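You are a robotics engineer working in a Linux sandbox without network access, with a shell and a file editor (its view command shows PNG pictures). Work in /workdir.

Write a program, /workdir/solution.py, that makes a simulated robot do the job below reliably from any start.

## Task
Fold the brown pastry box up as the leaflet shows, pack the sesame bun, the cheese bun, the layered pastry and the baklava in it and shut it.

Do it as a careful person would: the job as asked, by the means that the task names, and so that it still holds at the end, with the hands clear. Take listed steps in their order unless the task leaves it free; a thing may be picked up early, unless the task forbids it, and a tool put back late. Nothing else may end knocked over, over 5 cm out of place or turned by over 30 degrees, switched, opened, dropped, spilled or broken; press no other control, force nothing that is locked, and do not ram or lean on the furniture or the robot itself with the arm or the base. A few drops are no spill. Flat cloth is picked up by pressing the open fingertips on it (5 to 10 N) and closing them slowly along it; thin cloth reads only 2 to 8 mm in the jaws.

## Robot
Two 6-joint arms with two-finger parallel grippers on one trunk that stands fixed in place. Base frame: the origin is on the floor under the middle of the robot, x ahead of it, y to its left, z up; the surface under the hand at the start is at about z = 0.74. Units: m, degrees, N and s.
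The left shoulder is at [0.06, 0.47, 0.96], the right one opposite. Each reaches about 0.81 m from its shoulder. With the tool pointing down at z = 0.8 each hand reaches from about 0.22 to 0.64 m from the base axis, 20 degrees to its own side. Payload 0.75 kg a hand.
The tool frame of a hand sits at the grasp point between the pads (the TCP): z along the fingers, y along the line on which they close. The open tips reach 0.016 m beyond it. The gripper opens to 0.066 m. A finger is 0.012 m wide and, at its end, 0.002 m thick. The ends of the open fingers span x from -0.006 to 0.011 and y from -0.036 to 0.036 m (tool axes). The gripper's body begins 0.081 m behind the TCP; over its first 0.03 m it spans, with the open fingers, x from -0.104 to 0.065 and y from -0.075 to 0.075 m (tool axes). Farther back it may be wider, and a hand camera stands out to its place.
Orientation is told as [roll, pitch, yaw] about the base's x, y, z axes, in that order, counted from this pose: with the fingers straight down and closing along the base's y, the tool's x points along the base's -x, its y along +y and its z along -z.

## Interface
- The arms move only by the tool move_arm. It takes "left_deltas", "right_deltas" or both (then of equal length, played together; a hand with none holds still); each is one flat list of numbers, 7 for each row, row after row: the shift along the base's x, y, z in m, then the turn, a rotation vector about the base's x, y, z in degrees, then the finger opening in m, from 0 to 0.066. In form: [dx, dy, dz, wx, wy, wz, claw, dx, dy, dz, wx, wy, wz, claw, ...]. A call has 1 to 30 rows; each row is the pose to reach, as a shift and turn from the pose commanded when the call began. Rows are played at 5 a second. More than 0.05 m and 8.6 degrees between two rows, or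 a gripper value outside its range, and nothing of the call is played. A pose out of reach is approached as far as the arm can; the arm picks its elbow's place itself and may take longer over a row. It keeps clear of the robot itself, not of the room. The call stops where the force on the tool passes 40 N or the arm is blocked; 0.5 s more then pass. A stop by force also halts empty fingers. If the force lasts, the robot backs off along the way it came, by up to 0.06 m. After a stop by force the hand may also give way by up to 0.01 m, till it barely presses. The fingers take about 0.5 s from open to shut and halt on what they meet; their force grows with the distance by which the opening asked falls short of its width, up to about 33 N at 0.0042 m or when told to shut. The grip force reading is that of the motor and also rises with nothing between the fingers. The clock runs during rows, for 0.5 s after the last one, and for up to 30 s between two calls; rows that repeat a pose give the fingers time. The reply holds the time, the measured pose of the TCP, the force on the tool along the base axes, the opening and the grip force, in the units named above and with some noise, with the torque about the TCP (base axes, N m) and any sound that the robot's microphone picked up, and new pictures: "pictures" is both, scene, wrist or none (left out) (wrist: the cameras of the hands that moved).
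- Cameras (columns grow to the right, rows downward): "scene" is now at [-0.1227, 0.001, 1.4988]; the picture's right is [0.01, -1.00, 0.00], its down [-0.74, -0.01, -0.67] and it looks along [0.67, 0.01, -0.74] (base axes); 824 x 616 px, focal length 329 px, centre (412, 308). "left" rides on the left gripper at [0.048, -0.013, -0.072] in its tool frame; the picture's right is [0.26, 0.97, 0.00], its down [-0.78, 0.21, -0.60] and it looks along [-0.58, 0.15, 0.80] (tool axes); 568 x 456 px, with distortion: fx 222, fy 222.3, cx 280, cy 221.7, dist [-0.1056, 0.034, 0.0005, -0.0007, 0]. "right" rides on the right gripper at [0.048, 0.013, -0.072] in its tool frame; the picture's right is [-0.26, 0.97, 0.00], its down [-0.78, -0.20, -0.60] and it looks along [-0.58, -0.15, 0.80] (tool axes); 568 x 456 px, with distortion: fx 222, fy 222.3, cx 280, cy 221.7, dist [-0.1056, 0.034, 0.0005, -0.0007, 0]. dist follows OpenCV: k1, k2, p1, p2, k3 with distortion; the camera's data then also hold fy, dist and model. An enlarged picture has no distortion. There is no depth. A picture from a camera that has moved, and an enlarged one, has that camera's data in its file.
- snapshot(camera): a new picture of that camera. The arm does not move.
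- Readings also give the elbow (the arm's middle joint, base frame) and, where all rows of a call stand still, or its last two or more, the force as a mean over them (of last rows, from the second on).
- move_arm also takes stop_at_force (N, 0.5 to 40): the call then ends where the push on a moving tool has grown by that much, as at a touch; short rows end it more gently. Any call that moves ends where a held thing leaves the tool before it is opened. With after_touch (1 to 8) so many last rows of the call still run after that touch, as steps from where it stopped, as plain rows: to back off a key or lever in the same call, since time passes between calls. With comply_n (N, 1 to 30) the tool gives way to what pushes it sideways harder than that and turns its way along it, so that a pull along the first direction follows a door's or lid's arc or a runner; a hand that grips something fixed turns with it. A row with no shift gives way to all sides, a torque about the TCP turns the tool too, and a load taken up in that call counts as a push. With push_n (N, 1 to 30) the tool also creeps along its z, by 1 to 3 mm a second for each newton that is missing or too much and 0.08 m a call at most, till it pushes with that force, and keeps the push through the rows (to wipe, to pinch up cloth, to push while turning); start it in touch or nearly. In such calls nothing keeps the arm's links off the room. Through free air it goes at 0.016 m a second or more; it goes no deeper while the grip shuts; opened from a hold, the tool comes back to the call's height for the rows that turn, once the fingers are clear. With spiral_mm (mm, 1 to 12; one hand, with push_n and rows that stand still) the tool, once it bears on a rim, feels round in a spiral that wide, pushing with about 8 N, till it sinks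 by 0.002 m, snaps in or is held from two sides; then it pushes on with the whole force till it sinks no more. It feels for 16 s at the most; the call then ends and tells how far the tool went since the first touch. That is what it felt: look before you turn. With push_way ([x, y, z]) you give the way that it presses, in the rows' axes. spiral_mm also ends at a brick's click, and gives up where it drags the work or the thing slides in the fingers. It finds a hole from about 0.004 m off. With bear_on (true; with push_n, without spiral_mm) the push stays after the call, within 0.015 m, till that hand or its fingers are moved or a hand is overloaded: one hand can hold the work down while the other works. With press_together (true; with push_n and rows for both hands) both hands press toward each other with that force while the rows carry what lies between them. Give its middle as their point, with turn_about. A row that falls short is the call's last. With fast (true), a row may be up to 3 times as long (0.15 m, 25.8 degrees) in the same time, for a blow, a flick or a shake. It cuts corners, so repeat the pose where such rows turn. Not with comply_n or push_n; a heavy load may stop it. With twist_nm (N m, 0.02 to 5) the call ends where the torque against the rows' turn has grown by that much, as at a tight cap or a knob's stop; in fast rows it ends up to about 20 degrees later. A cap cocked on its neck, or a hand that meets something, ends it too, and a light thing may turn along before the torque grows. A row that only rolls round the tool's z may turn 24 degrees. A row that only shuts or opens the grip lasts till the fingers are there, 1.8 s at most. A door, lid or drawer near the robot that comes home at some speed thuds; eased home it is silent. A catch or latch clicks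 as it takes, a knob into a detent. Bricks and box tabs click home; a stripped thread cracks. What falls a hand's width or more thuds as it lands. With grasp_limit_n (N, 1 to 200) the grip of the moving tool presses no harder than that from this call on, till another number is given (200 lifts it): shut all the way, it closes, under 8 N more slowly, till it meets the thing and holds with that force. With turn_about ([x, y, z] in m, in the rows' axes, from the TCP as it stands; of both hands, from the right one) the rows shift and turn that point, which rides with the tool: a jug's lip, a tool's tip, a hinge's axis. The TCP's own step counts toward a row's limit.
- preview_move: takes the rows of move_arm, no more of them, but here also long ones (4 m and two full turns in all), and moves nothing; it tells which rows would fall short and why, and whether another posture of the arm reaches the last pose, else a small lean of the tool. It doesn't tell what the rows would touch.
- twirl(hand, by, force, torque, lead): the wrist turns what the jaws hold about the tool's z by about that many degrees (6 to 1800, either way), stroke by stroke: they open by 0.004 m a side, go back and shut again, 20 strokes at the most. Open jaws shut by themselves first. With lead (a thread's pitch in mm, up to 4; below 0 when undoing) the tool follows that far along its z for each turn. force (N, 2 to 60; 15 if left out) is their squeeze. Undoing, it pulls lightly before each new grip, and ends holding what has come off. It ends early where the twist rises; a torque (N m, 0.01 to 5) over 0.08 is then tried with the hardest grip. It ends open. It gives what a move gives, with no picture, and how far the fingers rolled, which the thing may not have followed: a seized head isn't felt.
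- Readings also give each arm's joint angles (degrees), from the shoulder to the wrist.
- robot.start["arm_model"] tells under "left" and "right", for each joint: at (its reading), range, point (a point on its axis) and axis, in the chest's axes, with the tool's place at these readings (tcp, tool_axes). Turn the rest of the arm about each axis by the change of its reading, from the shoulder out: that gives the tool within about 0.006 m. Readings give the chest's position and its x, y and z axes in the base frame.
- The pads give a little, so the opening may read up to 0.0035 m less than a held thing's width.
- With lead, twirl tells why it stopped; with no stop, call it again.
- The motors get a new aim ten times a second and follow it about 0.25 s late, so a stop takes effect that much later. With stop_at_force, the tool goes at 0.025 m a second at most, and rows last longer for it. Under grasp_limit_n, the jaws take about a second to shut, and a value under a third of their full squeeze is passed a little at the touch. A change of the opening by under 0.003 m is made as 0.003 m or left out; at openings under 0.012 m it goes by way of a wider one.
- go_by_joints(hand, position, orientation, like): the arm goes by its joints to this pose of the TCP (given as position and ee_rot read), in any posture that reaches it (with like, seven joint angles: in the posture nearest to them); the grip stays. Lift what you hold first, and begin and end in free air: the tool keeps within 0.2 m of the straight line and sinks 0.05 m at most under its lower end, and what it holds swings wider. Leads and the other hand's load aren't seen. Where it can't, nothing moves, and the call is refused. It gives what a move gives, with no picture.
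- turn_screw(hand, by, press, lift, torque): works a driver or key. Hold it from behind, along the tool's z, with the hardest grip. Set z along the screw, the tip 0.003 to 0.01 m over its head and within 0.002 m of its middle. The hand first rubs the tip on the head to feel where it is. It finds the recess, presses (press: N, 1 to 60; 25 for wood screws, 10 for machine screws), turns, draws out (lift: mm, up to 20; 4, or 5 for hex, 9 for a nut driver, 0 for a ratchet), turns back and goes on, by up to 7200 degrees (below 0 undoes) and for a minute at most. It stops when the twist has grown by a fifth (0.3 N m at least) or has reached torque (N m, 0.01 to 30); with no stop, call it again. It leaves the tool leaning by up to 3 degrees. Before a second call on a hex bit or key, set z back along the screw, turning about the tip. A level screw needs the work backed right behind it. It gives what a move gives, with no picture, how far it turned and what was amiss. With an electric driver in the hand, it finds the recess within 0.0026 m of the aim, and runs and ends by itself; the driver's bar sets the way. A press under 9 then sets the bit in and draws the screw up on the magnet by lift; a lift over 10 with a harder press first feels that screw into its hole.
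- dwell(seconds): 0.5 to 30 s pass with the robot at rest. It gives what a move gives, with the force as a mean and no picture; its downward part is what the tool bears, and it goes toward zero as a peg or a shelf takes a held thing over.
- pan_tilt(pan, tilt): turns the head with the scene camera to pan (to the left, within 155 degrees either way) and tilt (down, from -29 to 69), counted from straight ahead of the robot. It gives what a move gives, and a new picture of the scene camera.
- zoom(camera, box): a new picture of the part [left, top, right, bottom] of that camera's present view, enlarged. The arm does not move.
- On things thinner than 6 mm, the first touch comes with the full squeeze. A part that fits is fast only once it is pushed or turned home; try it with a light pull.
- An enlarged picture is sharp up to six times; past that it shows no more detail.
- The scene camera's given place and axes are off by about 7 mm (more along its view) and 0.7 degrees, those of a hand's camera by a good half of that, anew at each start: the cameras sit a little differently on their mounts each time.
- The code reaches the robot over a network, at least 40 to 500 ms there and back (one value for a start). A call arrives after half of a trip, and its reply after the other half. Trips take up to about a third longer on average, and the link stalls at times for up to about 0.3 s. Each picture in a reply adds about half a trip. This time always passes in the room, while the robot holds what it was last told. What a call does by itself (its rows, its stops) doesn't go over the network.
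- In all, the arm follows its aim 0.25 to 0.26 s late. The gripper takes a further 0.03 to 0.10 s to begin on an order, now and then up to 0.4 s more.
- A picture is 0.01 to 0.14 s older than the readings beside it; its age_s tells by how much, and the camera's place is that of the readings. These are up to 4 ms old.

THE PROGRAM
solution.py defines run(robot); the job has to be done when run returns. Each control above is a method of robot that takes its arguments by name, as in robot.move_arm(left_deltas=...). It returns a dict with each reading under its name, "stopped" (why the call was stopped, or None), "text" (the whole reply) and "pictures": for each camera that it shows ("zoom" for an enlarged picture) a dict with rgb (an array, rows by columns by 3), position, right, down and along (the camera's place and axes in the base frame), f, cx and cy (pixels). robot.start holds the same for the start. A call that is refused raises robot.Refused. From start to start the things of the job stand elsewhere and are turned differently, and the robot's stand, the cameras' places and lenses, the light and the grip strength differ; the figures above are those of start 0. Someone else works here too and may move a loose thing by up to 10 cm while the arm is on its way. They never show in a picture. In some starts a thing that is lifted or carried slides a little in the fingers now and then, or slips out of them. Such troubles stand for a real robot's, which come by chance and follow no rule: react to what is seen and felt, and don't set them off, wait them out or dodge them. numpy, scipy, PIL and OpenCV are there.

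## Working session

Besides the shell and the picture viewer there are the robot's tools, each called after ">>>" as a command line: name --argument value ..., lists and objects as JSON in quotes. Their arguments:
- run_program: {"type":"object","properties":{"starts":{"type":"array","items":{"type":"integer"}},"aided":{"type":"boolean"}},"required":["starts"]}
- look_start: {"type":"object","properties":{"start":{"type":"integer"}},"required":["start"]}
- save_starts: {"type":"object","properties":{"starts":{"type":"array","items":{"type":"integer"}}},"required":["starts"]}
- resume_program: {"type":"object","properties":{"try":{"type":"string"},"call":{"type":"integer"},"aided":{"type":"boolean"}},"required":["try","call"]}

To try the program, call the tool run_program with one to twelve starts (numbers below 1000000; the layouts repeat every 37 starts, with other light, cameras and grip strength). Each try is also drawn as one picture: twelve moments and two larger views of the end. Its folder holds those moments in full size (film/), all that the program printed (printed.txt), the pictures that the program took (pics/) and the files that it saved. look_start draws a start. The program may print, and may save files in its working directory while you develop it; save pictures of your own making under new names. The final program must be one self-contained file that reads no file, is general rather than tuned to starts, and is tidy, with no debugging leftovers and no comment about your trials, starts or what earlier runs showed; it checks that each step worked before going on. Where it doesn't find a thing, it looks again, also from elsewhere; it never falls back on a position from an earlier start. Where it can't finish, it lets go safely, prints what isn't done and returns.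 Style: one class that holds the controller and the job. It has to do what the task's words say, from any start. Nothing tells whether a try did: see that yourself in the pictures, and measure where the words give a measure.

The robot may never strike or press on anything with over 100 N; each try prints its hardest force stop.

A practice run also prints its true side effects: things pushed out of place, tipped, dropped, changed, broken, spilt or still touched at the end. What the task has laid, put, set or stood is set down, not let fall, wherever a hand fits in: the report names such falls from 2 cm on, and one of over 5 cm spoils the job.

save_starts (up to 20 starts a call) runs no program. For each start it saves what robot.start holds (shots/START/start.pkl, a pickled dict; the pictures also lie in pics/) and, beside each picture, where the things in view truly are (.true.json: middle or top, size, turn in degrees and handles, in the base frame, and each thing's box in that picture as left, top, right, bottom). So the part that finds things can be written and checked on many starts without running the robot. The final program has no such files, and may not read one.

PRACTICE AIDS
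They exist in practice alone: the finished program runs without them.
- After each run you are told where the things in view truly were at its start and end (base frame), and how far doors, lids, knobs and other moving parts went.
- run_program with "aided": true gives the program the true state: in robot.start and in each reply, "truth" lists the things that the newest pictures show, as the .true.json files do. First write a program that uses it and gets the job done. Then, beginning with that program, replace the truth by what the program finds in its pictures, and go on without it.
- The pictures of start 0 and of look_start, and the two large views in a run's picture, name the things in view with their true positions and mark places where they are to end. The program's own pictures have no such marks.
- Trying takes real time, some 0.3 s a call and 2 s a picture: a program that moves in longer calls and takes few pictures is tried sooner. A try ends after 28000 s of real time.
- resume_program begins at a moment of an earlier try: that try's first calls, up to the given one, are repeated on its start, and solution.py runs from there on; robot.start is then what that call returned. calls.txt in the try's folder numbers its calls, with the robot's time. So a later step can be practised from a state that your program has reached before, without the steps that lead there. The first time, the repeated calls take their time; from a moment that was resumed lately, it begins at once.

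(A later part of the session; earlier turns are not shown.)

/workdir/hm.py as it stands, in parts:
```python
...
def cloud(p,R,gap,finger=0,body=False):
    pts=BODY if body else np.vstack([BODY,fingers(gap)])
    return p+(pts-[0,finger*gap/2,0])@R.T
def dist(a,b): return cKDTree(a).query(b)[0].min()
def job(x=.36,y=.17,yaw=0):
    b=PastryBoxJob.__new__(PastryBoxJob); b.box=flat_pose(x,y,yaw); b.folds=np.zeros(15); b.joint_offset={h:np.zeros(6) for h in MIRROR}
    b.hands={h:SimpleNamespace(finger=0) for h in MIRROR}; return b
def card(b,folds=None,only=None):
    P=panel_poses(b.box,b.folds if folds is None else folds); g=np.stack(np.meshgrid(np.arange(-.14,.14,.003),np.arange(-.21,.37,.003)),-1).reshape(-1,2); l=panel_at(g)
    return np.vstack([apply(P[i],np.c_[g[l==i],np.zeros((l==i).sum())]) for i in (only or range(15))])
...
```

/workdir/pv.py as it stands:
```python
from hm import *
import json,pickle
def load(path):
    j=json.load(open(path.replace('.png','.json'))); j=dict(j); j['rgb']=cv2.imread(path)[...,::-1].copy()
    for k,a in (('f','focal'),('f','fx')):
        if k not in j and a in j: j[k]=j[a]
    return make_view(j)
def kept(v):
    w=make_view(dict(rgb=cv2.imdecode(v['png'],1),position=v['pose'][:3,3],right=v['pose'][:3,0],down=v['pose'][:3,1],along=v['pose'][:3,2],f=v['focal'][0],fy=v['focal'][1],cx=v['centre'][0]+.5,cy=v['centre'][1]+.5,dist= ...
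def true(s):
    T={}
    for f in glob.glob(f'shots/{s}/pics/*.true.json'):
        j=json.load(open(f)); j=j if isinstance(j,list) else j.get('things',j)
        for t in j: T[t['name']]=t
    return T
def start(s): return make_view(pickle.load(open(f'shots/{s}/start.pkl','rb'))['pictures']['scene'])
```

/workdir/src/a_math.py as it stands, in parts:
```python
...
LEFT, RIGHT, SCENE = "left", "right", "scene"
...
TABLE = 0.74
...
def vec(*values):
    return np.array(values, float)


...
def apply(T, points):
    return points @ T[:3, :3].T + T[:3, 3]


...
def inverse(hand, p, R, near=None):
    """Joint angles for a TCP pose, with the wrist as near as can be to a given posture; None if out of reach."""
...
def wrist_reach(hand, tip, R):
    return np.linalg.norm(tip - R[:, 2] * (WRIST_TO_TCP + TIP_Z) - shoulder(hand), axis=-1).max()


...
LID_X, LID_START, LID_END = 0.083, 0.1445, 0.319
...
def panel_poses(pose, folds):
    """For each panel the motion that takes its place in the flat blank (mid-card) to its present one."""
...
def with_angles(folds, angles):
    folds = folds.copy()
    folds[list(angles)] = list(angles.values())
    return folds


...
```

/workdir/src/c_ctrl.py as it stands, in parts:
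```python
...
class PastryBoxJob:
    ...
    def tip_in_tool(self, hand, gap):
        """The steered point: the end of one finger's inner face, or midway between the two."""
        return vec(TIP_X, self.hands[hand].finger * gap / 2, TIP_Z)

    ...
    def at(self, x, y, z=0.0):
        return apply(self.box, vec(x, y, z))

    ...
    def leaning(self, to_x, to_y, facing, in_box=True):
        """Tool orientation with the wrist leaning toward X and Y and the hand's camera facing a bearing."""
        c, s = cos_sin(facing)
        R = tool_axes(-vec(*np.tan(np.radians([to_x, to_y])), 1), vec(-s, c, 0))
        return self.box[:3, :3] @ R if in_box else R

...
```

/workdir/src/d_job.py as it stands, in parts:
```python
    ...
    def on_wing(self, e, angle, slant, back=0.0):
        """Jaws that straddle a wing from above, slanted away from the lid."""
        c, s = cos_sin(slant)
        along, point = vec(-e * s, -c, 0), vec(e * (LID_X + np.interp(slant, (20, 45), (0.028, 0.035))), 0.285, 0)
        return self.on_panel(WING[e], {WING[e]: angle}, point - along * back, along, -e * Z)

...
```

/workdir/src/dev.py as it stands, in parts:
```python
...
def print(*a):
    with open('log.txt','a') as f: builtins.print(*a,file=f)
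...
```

```bash
cd /workdir && python3 - <<'E'
from pv import *
T=true(7)
for k,t in T.items():
    if 'box' not in k: print(k,{a:b for a,b in t.items() if a not in('name',)})
b=job(.35,.14)
for lean in (30,40,45,50):
    R=b.leaning(0,-lean,-90); C=cloud(b.at(0,-.087,.058),R,.06)
    out=[]
    for rise in (126,135,140,145,150,155,160):
        f=with_angles(np.zeros(15),{BACK:90,LID:rise-90})
        Lc=cloud(apply(panel_poses(b.box,f)[LID],vec(0,LID_START+.165,0)),b.leaning(0,0,0),.066,1)
        Lc2=cloud(apply(panel_poses(b.box,f)[LID],vec(0,LID_START+.14,0)),b.leaning(0,15,0),.066,1)
        out.append('%d: %.0f/%.0f/%.0f'%(rise,dist(C,card(b,f,[LID,FLAP]))*1e3,dist(C,Lc)*1e3,dist(C,Lc2)*1e3))
    print(lean,'zmin %.3f'%(cloud(b.at(0,-.087,.058),R,.06,body=True)[:,2].min()-TABLE),out)
E
cat ex/d5.py ex/d6.py; grep -E "^\[|>" runs/059_*/log.txt | cut -c1-190 | tail -22;  grep -E "^\[|>" runs/060_*/log.txt | cut -c1-190 | tail -22
```

```text
sesame bun {'centre': [0.556, -0.139, 0.759], 'size': [0.051, 0.066, 0.03], 'yaw': 137.0, 'tilt': 0, 'foot_top_z': [0.744, 0.774]}
cheese bun {'centre': [0.425, -0.159, 0.759], 'size': [0.051, 0.066, 0.03], 'yaw': 137.0, 'tilt': 0, 'foot_top_z': [0.744, 0.774], 'box': [70, 125, 120, 172]}
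layered pastry {'centre': [0.496, -0.083, 0.757], 'size': [0.046, 0.056, 0.027], 'yaw': 137.0, 'tilt': 0, 'foot_top_z': [0.744, 0.771]}
baklava {'centre': [0.484, -0.215, 0.756], 'size': [0.038, 0.048, 0.025], 'yaw': 137.0, 'tilt': 0, 'foot_top_z': [0.744, 0.769], 'box': [39, 158, 86, 184]}
pastry pan {'centre': [0.49, -0.149, 0.744], 'size': [0.17, 0.22, 0.009], 'yaw': 137.0, 'tilt': 0, 'foot_top_z': [0.74, 0.749], 'box': [23, 94, 157, 179]}
30 zmin 0.097 ['126: 66/12/25', '135: 32/1/5', '140: 13/1/2', '145: 1/1/1', '150: 2/1/1', '155: 2/1/1', '160: 1/1/1']
40 zmin 0.072 ['126: 84/29/42', '135: 51/4/21', '140: 32/2/12', '145: 13/1/4', '150: 1/2/1', '155: 8/1/1', '160: 2/1/0']
45 zmin 0.059 ['126: 92/37/51', '135: 59/11/31', '140: 40/1/21', '145: 21/1/13', '150: 6/1/5', '155: 12/1/3', '160: 6/2/1']
50 zmin 0.046 ['126: 101/46/60', '135: 67/21/40', '140: 48/8/31', '145: 30/2/22', '150: 15/1/14', '155: 16/2/7', '160: 12/1/2']
def experiment(b):
    b.quiet=False
    b.hold_front_wall(); b.peek('held')
    inward=b.way(0,-1); holding=b.hands[RIGHT].push
    for force in (4,):
        b.meet_edge(LEFT, b.at(0, 0.365), inward, b.leaning(0, 8, 0), force)
        start=b.tip(LEFT); b.move({RIGHT:dict(push=holding)})
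        for k,rs in enumerate(((0,1,),(2.5,),(5,),(7.5,10),(13,16),(20,24),(28,32),(36,40))):
            arc=[]
            for rise in rs:
                c,s=cos_sin(rise); arc.append(dict(p=start + 0.272 * ((1 - c) * inward + s * Z),R=b.leaning(0,8+max(rise-10,0)*.6,0),push=force*(c*inward-s*Z)))
            b.move({LEFT:arc})
            close_up(b,LEFT,b.tip(LEFT),50,'cu%d.png'%(k+1)); b.truth()
def experiment(b):
    b.quiet=False
    b.fold_wing(1); b.fold_wing(-1); b.park(LEFT); b.peek()
    b.mark('flap')
[230] hover:747 l B [ -1.  -87.7  27.9] err [-1.   0.3 -2.1] F [ 0.8 -0.6  2.1] g 30.1 q [56 44 76 -5 61 58]
[231] crease_back_wall:974 l B [ -5.  -86.6  26.3] err [-5.   1.4 -3.7] F [-3.4  4.3  0.8] g 8.5 q [56 45 75 -4 62 57]
[232] crease_back_wall:975 l B [  4.   43.1 181.3] err [4.  0.2 3. ] F [0.3 0.  2.2] g 8.7 q [ 18  13 127  82  62 -44]
  > tilted [233] true [0.367, 0.204, 0.831] 0.0 tilt 63 est-true [ -8.5 -63.1] -0.4 q 0.13 fw=90.4 top=80.6 in=99.8 bw=55 lid=8 S+=90 S-=90 E+f=90? E+b=88 E-f=90 E-b=88
[234] crease_back_wall:977 l B [  0.4 -87.4  30.9] err [0.4 0.6 0.9] F [-2.9  4.   0.2] g 8.5 q [55 44 75 -4 61 56]
[235] crease_back_wall:978 l B [  0.9 -87.9  31.3] err [0.9 0.1 1.3] F [-2.3  4.4  0.4] g 29.7 q [55 45 75 -4 62 56]
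  > creased [238] true [0.362, 0.143, 0.741] 0.0 tilt 0 est-true [ 1.4 -1.8] -0.9 q 0.75 fw=89.5 top=80.4 in=99.8? bw=17 lid=-2 S+=90 S-=90 E+f=90? E+b=87 E-f=90? E-b=88
[240] hover:747 r B [ -0.5 -87.4  69.2] err [-0.5 -0.4 -3.3] F [1.5 1.2 1.8] g 60.5 q [ 56  43  77  25  37 126]
[241] press_down:755 r B [  0.6 -87.   60.2] err [0.6 0.  1.7] F [ 1.   0.1 20.5] g 60.5 q [ 56  44  77  25  35 126]
  > held [242] true [0.362, 0.143, 0.741] 0.0 tilt 0 est-true [ 1.6 -1.6] -0.9 q 0.80 fw=90.1 top=80.4 in=98.7 bw=17 lid=-2? S+=90 S-=90 E+f=90? E+b=87 E-f=90 E-b=88
[244] hover:747 l B [ -2.5 400.   57.6] err [-2.5  1.2 -3.1] F [ 1.3 -0.5  2.4] g 65.5 q [-24  18 121  27  60 -44]
[245] raise_lid:984 l B [ -3.4 165.4 202.2] err [-3.4 -1.2  1.9] F [-3.8  2.1 -1.7] g 65.8 q [ 28   0 110   8  66  24]
  > 72 [246] true [0.362, 0.143, 0.742] 0.0 tilt 0 est-true [ 1.5 -2.1] -1.4 q 0.52 fw=89.9 top=80.4 in=98.7 bw=17? lid=10 S+=90 S-=90 E+f=90? E+b=87? E-f=90 E-b=88?
[247] raise_lid:986 l B [ -0.6  -8.1 187.9] err [-0.6  0.8  2.5] F [-2.6  3.8  0.2] g 65.8 q [52 26 75 -5 80 53]
  > 128 [248] true [0.362, 0.143, 0.743] 0.0 tilt 1 est-true [ 1.5 -2.1] -1.4 q 0.30 fw=90.4 top=80.4 in=98.7 bw=17? lid=36 S+=90 S-=90 E+f=90? E+b=87? E-f=90 E-b=88?
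[249] raise_lid:988 l B [ -0.5 201.7 193.1] err [-0.5 -0.5  4.3] F [ 4.5 -1.1  0.1] g 65.5 q [ 18  -3 115  15  64  10]
[250] raise_lid:989 l B [ -2.8 228.4 274.6] err [-2.8 -0.1  5. ] F [ 0.1  0.4 -2.3] g 65.5 q [ 14  -8 105  13  80  11]
  > free [251] true [0.362, 0.143, 0.741] 0.0 tilt 0 est-true [ 1.6 -1.9] -1.5 q 0.54 fw=89.7 top=80.5 in=98.7 bw=17? lid=15 S+=90 S-=90 E+f=90? E+b=88 E-f=90 E-b=89
[244] hover:747 l B [ -2.2 385.5  54.4] err [-2.2  1.4 -3.2] F [ 1.1 -0.2  2.3] g 65.5 q [-22  18 123  28  58 -43]
[245] raise_lid:986 l B [ -0.9  -1.8 192.2] err [-0.9  2.5  3.3] F [-2.9  5.2 -1. ] g 65.8 q [52 25 76 -5 80 53]
[246] raise_lid:987 r B [   1.  -200.5  120.3] err [ 1.  -0.5  0.3] F [ 3.8  4.  -0.8] g 60.5 q [ 47  24 101  30  36 113]
  > 126 [247] true [0.361, 0.133, 0.742] 0.0 tilt 0 est-true [2.6 8.4] -0.9 q 0.38 fw=89.6 top=80.5 in=98.7 bw=17? lid=31 S+=90 S-=90 E+f=90? E+b=87? E-f=90 E-b=88?
[248] raise_lid:990 l B [ -1.4 -58.1 128.7] err [-1.4 -0.7  3.1] F [-2.1  3.9  0.5] g 65.5 q [56 37 69 -5 75 57]
  > 155 [249] true [0.361, 0.129, 0.742] 1.0 tilt 0 est-true [ 2.6 12.4] -0.9 q 0.29 fw=89.6 top=80.5 in=98.7 bw=17? lid=61 S+=90 S-=90 E+f=90? E+b=87? E-f=90 E-b=88?
[250] raise_lid:992 l B [ -1.  167.6 210.2] err [-1.  -0.6  5.2] F [ 3.3 -3.1  0.7] g 65.5 q [ 28  -1 109   6  68  25]
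[251] raise_lid:993 l B [ -3.4 185.6 292.9] err [-3.4 -0.3  4.7] F [ 1.   0.3 -2.3] g 65.5 q [25 -5 98  6 83 24]
  > free [252] true [0.363, 0.121, 0.741] 1.0 tilt 0 est-true [ 0.5 -0.5] 0.4 q 0.65 fw=89.6 top=80.5 in=98.7 bw=44 lid=30 S+=90? S-=90 E+f=90? E+b=87? E-f=90 E-b=88?
  >  [255] true [0.363, 0.121, 0.741] 1.0 tilt 0 est-true [ 0.8 -2.6] 1.0 q 0.70 fw=89.6 top=80.5 in=98.7 bw=44? lid=30 S+=90 S-=90 E+f=90? E+b=87? E-f=90 E-b=88?
[257] hover:747 r B [ -1.6 -87.9  68.1] err [-1.6 -0.9 -4.4] F [-0.4  0.2  1.3] g 60.5 q [ 54  41  82  27  36 120]
[258] press_down:755 r B [ -1.3 -87.2  59.3] err [-1.3 -0.2  0.8] F [-2.2 -2.2 23.7] g 60.3 q [ 54  42  82  28  35 118]
  >  [259] true [0.363, 0.122, 0.741] 1.0 tilt 0 est-true [ 2.1 -1.8] 1.1 q 0.70 fw=90.5 top=80.5 in=98.6 bw=44 lid=30? S+=90 S-=90 E+f=90? E+b=88 E-f=90 E-b=89
```

```bash
cd /workdir && cat > t25.py <<'E'
from dry import *
for place in ((.35,.14),(.375,.14),(.375,.16)):
 for bw,lid in ((30,12),(38,16),(41,23),(46,30)):
  for slant in (0,10,20):
    b=job(*place); b.folds=with_angles(b.folds,{**TRAY,4:bw,5:lid}); out=''
    for e in (1,-1):
        Q=[];rs=[];ds=[]; q=None
        for a,back in [(0,.042),(0,0)]+[(a,0) for a in range(8,137,8)]:
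            w=b.on_wing(e,a,slant,back); 
            if slant<20: w['p']=b.on_wing(e,a,20,0)['p']-w['R'][:,2]*back
            q=inverse(LEFT,w['p']-w['R']@b.tip_in_tool(LEFT,0),w['R'],q); Q.append(np.degrees(q)); rs.append(wrist_reach(LEFT,w['p'],w['R']))
            if a>100: ds.append(dist(cloud(w['p'],w['R'],.003),card(b,only=[LID,FLAP])))
        Q=np.array(Q); out+=' | e%+d r %.2f..%.2f J3 %d J4 %d..%d J5 %d..%d J6 %d..%d d %.0f'%(e,min(rs),max(rs),Q[:,2].max(),Q[:,3].min(),Q[:,3].max(),Q[:,4].min(),Q[:,4].max(),Q[:,5].min(),Q[:,5].max(),min(ds)*1e3)
    print(place,bw,lid,slant,out)
E
python3 t25.py
```

```text
(0.35, 0.14) 30 12 0  | e+1 r 0.36..0.42 J3 118 J4 48..52 J5 67..75 J6 -176..-36 d 1 | e-1 r 0.20..0.24 J3 153 J4 41..52 J5 64..73 J6 121..266 d 1
(0.35, 0.14) 30 12 10  | e+1 r 0.34..0.46 J3 124 J4 41..52 J5 56..86 J6 -173..-30 d 0 | e-1 r 0.16..0.27 J3 160 J4 43..57 J5 56..70 J6 113..277 d 1
(0.35, 0.14) 30 12 20  | e+1 r 0.31..0.50 J3 129 J4 31..51 J5 44..97 J6 -169..-26 d 0 | e-1 r 0.13..0.29 J3 167 J4 33..66 J5 46..70 J6 104..287 d 1
(0.35, 0.14) 38 16 0  | e+1 r 0.37..0.42 J3 116 J4 38..41 J5 61..71 J6 -157..-20 d 1 | e-1 r 0.21..0.25 J3 152 J4 37..43 J5 58..70 J6 149..290 d 1
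(0.35, 0.14) 38 16 10  | e+1 r 0.35..0.47 J3 121 J4 29..37 J5 51..83 J6 -151..-16 d 0 | e-1 r 0.17..0.28 J3 158 J4 31..48 J5 48..65 J6 147..301 d 1
(0.35, 0.14) 38 16 20  | e+1 r 0.33..0.50 J3 125 J4 17..33 J5 40..95 J6 -140..-13 d 0 | e-1 r 0.14..0.31 J3 165 J4 17..54 J5 37..68 J6 146..310 d 1
(0.35, 0.14) 41 23 0  | e+1 r 0.39..0.44 J3 112 J4 27..29 J5 59..69 J6 -141..-6 d 1 | e-1 r 0.23..0.28 J3 147 J4 28..31 J5 54..66 J6 175..313 d 1
(0.35, 0.14) 41 23 10  | e+1 r 0.37..0.48 J3 116 J4 17..27 J5 50..82 J6 -131..-4 d 0 | e-1 r 0.20..0.31 J3 153 J4 16..30 J5 44..62 J6 -178..-38 d 1
(0.35, 0.14) 41 23 20  | e+1 r 0.36..0.52 J3 119 J4 4..26 J5 43..95 J6 -116..-2 d 0 | e-1 r 0.17..0.34 J3 159 J4 0..23 J5 33..70 J6 -166..-32 d 1
(0.35, 0.14) 46 30 0  | e+1 r 0.41..0.46 J3 105 J4 14..14 J5 62..72 J6 -121..10 d 1 | e-1 r 0.27..0.31 J3 139 J4 13..14 J5 55..65 J6 -153..-20 d 1
(0.35, 0.14) 46 30 10  | e+1 r 0.40..0.50 J3 108 J4 2..16 J5 56..86 J6 -110..10 d 0 | e-1 r 0.24..0.35 J3 144 J4 0..10 J5 47..66 J6 -141..-16 d 1
(0.35, 0.14) 46 30 20  | e+1 r 0.39..0.54 J3 110 J4 -9..17 J5 53..99 J6 -96..10 d 0 | e-1 r 0.22..0.38 J3 149 J4 -15..7 J5 40..76 J6 -122..-14 d 1
(0.375, 0.14) 30 12 0  | e+1 r 0.39..0.44 J3 112 J4 47..52 J5 68..77 J6 -173..-33 d 1 | e-1 r 0.22..0.27 J3 149 J4 43..53 J5 63..72 J6 123..267 d 1
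(0.375, 0.14) 30 12 10  | e+1 r 0.36..0.49 J3 118 J4 40..51 J5 57..88 J6 -171..-28 d 0 | e-1 r 0.19..0.29 J3 156 J4 43..59 J5 55..68 J6 115..279 d 1
(0.375, 0.14) 30 12 20  | e+1 r 0.34..0.53 J3 124 J4 30..50 J5 45..100 J6 -167..-23 d 0 | e-1 r 0.15..0.32 J3 163 J4 33..70 J5 44..69 J6 105..288 d 1
(0.375, 0.14) 38 16 0  | e+1 r 0.39..0.45 J3 110 J4 37..41 J5 63..72 J6 -156..-18 d 1 | e-1 r 0.23..0.28 J3 147 J4 38..43 J5 58..68 J6 149..290 d 1
(0.375, 0.14) 38 16 10  | e+1 r 0.37..0.49 J3 115 J4 28..36 J5 52..85 J6 -150..-15 d 0 | e-1 r 0.19..0.31 J3 154 J4 31..49 J5 47..63 J6 145..301 d 1
(0.375, 0.14) 38 16 20  | e+1 r 0.35..0.53 J3 119 J4 17..33 J5 41..98 J6 -140..-11 d 0 | e-1 r 0.16..0.34 J3 161 J4 18..58 J5 35..69 J6 141..309 d 1
(0.375, 0.14) 41 23 0  | e+1 r 0.41..0.46 J3 106 J4 27..29 J5 61..71 J6 -140..-5 d 1 | e-1 r 0.25..0.30 J3 143 J4 28..31 J5 54..65 J6 173..312 d 1
(0.375, 0.14) 41 23 10  | e+1 r 0.39..0.50 J3 111 J4 17..27 J5 52..85 J6 -131..-3 d 0 | e-1 r 0.22..0.33 J3 149 J4 16..32 J5 44..63 J6 176..320 d 1
(0.375, 0.14) 41 23 20  | e+1 r 0.38..0.54 J3 114 J4 5..26 J5 44..99 J6 -118..-1 d 0 | e-1 r 0.19..0.36 J3 155 J4 1..29 J5 32..71 J6 -175..-33 d 1
(0.375, 0.14) 46 30 0  | e+1 r 0.44..0.48 J3 99 J4 14..14 J5 64..75 J6 -121..10 d 1 | e-1 r 0.29..0.33 J3 135 J4 13..14 J5 55..65 J6 -157..-23 d 1
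(0.375, 0.14) 46 30 10  | e+1 r 0.42..0.52 J3 103 J4 2..16 J5 58..89 J6 -111..10 d 0 | e-1 r 0.26..0.36 J3 141 J4 0..10 J5 46..67 J6 -147..-19 d 1
(0.375, 0.14) 46 30 20  | e+1 r 0.41..0.56 J3 106 J4 -9..17 J5 54..104 J6 -99..11 d 0 | e-1 r 0.23..0.40 J3 146 J4 -14..7 J5 38..77 J6 -130..-16 d 1
(0.375, 0.16) 30 12 0  | e+1 r 0.39..0.45 J3 111 J4 46..50 J5 70..78 J6 -175..-34 d 1 | e-1 r 0.23..0.27 J3 147 J4 41..50 J5 66..74 J6 121..266 d 1
(0.375, 0.16) 30 12 10  | e+1 r 0.36..0.49 J3 117 J4 39..50 J5 59..90 J6 -173..-29 d 0 | e-1 r 0.19..0.30 J3 154 J4 41..55 J5 58..70 J6 114..277 d 1
(0.375, 0.16) 30 12 20  | e+1 r 0.34..0.53 J3 123 J4 30..49 J5 47..101 J6 -170..-24 d 0 | e-1 r 0.16..0.32 J3 161 J4 32..65 J5 48..71 J6 104..286 d 1
(0.375, 0.16) 38 16 0  | e+1 r 0.39..0.45 J3 110 J4 37..40 J5 64..74 J6 -158..-20 d 1 | e-1 r 0.23..0.28 J3 147 J4 36..42 J5 60..71 J6 145..287 d 1
(0.375, 0.16) 38 16 10  | e+1 r 0.37..0.49 J3 115 J4 28..36 J5 53..87 J6 -153..-16 d 0 | e-1 r 0.20..0.31 J3 154 J4 30..47 J5 51..65 J6 141..298 d 1
(0.375, 0.16) 38 16 20  | e+1 r 0.35..0.53 J3 120 J4 17..32 J5 43..100 J6 -144..-13 d 0 | e-1 r 0.16..0.33 J3 161 J4 18..56 J5 40..70 J6 136..306 d 1
(0.375, 0.16) 41 23 0  | e+1 r 0.41..0.46 J3 107 J4 27..29 J5 62..72 J6 -143..-7 d 1 | e-1 r 0.25..0.29 J3 143 J4 28..31 J5 56..67 J6 169..308 d 1
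(0.375, 0.16) 41 23 10  | e+1 r 0.39..0.50 J3 111 J4 17..26 J5 53..86 J6 -135..-5 d 0 | e-1 r 0.21..0.32 J3 150 J4 17..32 J5 46..64 J6 170..317 d 1
(0.375, 0.16) 41 23 20  | e+1 r 0.37..0.54 J3 115 J4 5..25 J5 44..100 J6 -122..-3 d 0 | e-1 r 0.18..0.35 J3 156 J4 2..33 J5 35..72 J6 174..323 d 1
(0.375, 0.16) 46 30 0  | e+1 r 0.43..0.48 J3 101 J4 14..14 J5 64..75 J6 -124..7 d 1 | e-1 r 0.28..0.32 J3 136 J4 14..15 J5 57..66 J6 -162..-26 d 1
(0.375, 0.16) 46 30 10  | e+1 r 0.42..0.52 J3 105 J4 3..15 J5 57..89 J6 -114..7 d 0 | e-1 r 0.25..0.36 J3 142 J4 1..10 J5 47..67 J6 -153..-22 d 1
(0.375, 0.16) 46 30 20  | e+1 r 0.40..0.56 J3 108 J4 -8..16 J5 53..103 J6 -102..8 d 0 | e-1 r 0.22..0.39 J3 148 J4 -13..6 J5 38..77 J6 -138..-19 d 1
```

```bash
cd /workdir && sed -n 150,330p src_old1/d_job.py
```

```text
        """A point of the inner wall's outer face, in the box's frame."""
        folds = np.zeros(PANEL_COUNT)
        top = min(0.8 * over, 90)
        folds[[FRONT, TOP, INNER]] = front, top, over - top
        return apply(panel_poses(np.eye(4), folds)[INNER], vec(0, -0.152 - reach, -CARD / 2))

    def roll_pose(self, front, over, lean, reach):
        """One fingertip on the inner wall near its end, the other behind the front wall."""
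        p, (c, s) = self.on_inner_wall(front, over, reach), cos_sin(over)
        slack = np.interp(over, (135, 165), (0.008, 0.001))
        gap = min((p[1] + END_Y + CARD / 2 + slack) / cos_sin(lean)[0], 0.064) if over > 80 else 0.064
        push = self.way(0, c, -s) * np.interp(over, (20, 60, 140, 165), (0, 4, 4, 0))
        return dict(p=self.at(*p), R=self.rolled(lean, np.interp(lean, (0, 30), (-32, 0))), gap=gap, push=push)

    def roll_inner_wall(self):
        start = self.roll_pose(self.folds[FRONT], 12, 35, 0.042)
        self.hover(RIGHT, start["p"] - self.way(0, 0.018), start["R"], 0.064, 1, height=0.125)
        self.move({RIGHT: [self.roll_pose(front, 12, 35, 0.042) for front in (60, 75, 88)]}, step=0.015)
        for steps in (((35, 35, 0.043), (55, 34, 0.043), (75, 32, 0.043), (90, 26, 0.042), (105, 18, 0.042), (120, 10, 0.042)), ((135, 5, 0.042),),
                     ((150, 2, 0.042),), ((160, 0, 0.04),), ((170, 0, 0.036),), ((180, 0, 0.032),)):
            self.move({RIGHT: [self.roll_pose(90, *step) for step in steps]}, step=0.01, twist=6, hold=1, grasp_limit_n=200)
            self.peek(str(steps[-1]))
        self.move({RIGHT: dict(gap=0.004)}, hold=3)
        self.peek('squeezed')
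        self.mark('squeezed')
        self.move({RIGHT: dict(gap=0.012, p=self.hands[RIGHT].p + self.way(0, 0.002))}, hold=2)
        self.peek('eased')
        self.move({RIGHT: dict(push=NONE, gap=0.025, p=self.hands[RIGHT].p + self.way(0, 0.006))}, hold=2)
        self.peek('open')
        self.lift(RIGHT)

    def fork_on_wing(self, e, angle, depth=0.0):
        """Jaws that straddle a wing from above, tilted away from the lid."""
        folds = self.folds.copy()
        folds[WING[e]], (c, s) = angle, cos_sin(20)
        along = vec(-e * s, -c, 0)
        return self.on_panel(WING[e], folds, vec(e * 0.111, 0.285, 0) + along * depth, along, -e * Z)

    def pinch_on_wing(self, e, angle, aside=0.0, above=0.0):
        """One finger's corner behind the lid, the other one's pad on the wing's free edge and later on its face."""
        (c, s), corner = cos_sin(angle), vec(-0.019, 0, -CARD / 2)
        span = vec(0.046 * c + s * CARD / 2, 0, 0.046 * s - c * CARD / 2) - corner
        slant = max(0, np.arctan2(span[0], span[2]) - np.arcsin(0.008 / np.linalg.norm(span)))
        closing, outward = about_y(slant) @ Z, about_y(slant) @ X
        gap = span @ closing if span[0] > 0 else (corner[0] * s - CARD / 2) / c + CARD / 2
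        p = corner + closing * gap / 2 + outward * (TIP_HALF_WIDTH + aside) + vec(LID_X, 0.268 + above, 0)
        along, mirror = -cos_sin(20)[0] * Y - cos_sin(20)[1] * outward, vec(e, 1, 1)
        return dict(self.on_panel(LID, self.folds, p * mirror, along * mirror, -e * closing * mirror), gap=gap)

    def fold_wing(self, e):
        self.hover(LEFT, **self.fork_on_wing(e, 0, -0.045), gap=0.04, height=0.27)
        self.move({LEFT: [self.fork_on_wing(e, 0), dict(gap=0.0)]}, step=0.02, hold=4, grasp_limit_n=20)
        self.move({LEFT: [self.fork_on_wing(e, angle) for angle in np.linspace(0, 136, 18)[1:]]}, twist=8.2, hold=10)
        back = [self.fork_on_wing(e, angle) for angle in np.linspace(136, 75, 9)[1:]]
        self.move({LEFT: back + [dict(gap=0.016), {}, self.fork_on_wing(e, 75, -0.045)]}, twist=8.2)
        self.peek('forked'); self.mark('forked%d'%e)
        self.pinch_wing(e)

    def pinch_wing(self, e):
        rest = self.folds[WING[e]]
        self.move({LEFT: [dict(self.pinch_on_wing(e, rest, *off), gap=FULL_GAP) for off in ((0.03, 0.055), (0.03, 0), (0, 0))]}, twist=8.2, step=0.02)
        self.glance('beside')
        for angles in ((rest,), (80, 90), (100, 110), (117, 125), (140, 160), (180,)):
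            self.move({LEFT: [self.pinch_on_wing(e, angle) for angle in angles]}, step=0.005, twist=5, hold=1, grasp_limit_n=200)
            self.glance(str(angles))
        self.move({LEFT: {}}, hold=8)
        self.move({LEFT: [self.pinch_on_wing(e, angle) for angle in (150, 130, 115, 100)] + [dict(self.pinch_on_wing(e, 95), gap=0.06), {},
                   dict(self.pinch_on_wing(e, 95, 0.035, 0.1), gap=0.06)]}, step=0.015)
        self.peek('done')

    def fork_on_flap(self, angle, folds):
        folds = folds.copy()
        folds[FLAP] = angle
        return self.on_panel(FLAP, folds, vec(0, 0.346, 0), -Y, -Z)

    def hold_front_wall(self, force=16):
        self.press_down(RIGHT, 0, -0.087, self.leaning(0, -30, -90), force, 0.06, height=WALL + CARD)

    def behind_lid(self, rise, reach, lean):
        """A fingertip on the outer face of the lid, with the back wall as far up as it goes before the lid bends."""
        folds = np.zeros(PANEL_COUNT)
        folds[BACK] = min(rise, np.interp(rise, (0, 20, 100), (0, 12, 90)))
        folds[LID] = rise - folds[BACK]
        T = panel_poses(self.box, folds)[LID]
        return dict(p=apply(T, vec(0, LID_START + reach, -CARD / 2)), R=self.leaning(0, lean, 0))

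    def meet_edge(self, hand, edge, inward, R, force):
        """Sets one open finger on the table beside the card and slides it against the edge."""
        state, holder = self.hands[hand], OTHER[hand]
        finger = -int(np.sign(R[:, 1] @ inward))
        self.steer_finger(hand, finger)
        beside = edge - inward * 0.008 + self.tip_clearance(hand, R) * Z
        self.hover(hand, beside + 0.014 * Z, R, FULL_GAP, finger, height=0.075)
        self.move({hand: [dict(p=beside), dict(push=-3 * Z)]}, step=0.005, hold=1)
        state.p[2], state.lag = self.tip(hand)[2], np.zeros(6)
        holding, goal = self.hands[holder].push, state.p + inward * 0.008
        for bearing in (3, 0.5, -2):
            self.move({hand: [dict(push=-bearing * Z), dict(p=goal), dict(push=inward * 4 - bearing * Z)]}, step=0.004, hold=1)
            if self.miss(hand) @ inward > -0.003:
                break
        state.p += inward * (self.miss(hand) @ inward)
        self.move({hand: [dict(push=inward * 2), dict(p=state.p - 0.003 * Z), {}, dict(push=inward * force)],
                   holder: [{}, {}, {}, dict(push=holding - inward * force / 2)]}, hold=1)

    def on_front_wall(self, height, tilt=0):
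        """Jaws across the rolled wall, with the tray tipped about its back edge."""
        R = turn(-tilt * X)
        p = vec(0, END_Y, min(tilt / 5000, 0.003)) + R @ vec(0, -0.088 - END_Y, height)
        return dict(p=self.at(*p), R=self.box[:3, :3] @ R @ self.leaning(0, 0, 0, False))

    def crease_back_wall(self):
        """Tips the empty tray against the flat lid, so that the lid stands off the table afterwards."""
        self.hover(LEFT, **self.on_front_wall(0.03), gap=0.03)
        self.move({LEFT: dict(gap=0.0)}, hold=4, grasp_limit_n=20)
        self.move({LEFT: [self.on_front_wall(0.03, tilt) for tilt in range(5, 66, 5)]}, hold=8)
        self.peek('tilted')
        self.move({LEFT: [self.on_front_wall(0.03, tilt) for tilt in (*range(60, 5, -5), 7, 4, 2, 0)]})
        self.move({LEFT: dict(gap=0.03)}, hold=1)
        self.lift(LEFT)

    def raise_lid(self):
        start = self.behind_lid(12, 0.245, 30)
        self.hover(LEFT, start["p"], start["R"], FULL_GAP, 1, height=0.15)
        rising = [self.behind_lid(*step) for step in ((14, 0.215, 30), (28, 0.205, 30), (45, 0.195, 30), (58, 0.18, 25), (72, 0.165, 12),
                                                     (86, 0.16, 0), (100, 0.16, 0), (115, 0.165, 0), (126, 0.165, 0))]
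        self.move({LEFT: rising})
        self.move({RIGHT: [dict(push=NONE), dict(p=self.at(0, -0.1, 0.075)), dict(p=self.at(0, -0.2, 0.12))]})
        self.peek('126')
        closing = [self.behind_lid(rise, 0.165, 0) for rise in (135, 145, 155)]
        self.move({LEFT: closing}, hold=12)
        self.peek('155')
        self.move({LEFT: closing[::-1] + rising[:3:-1]})
        self.move({LEFT: dict(p=self.hands[LEFT].p - 0.085 * self.hands[LEFT].R[:, 2])})
        self.peek('free')
```

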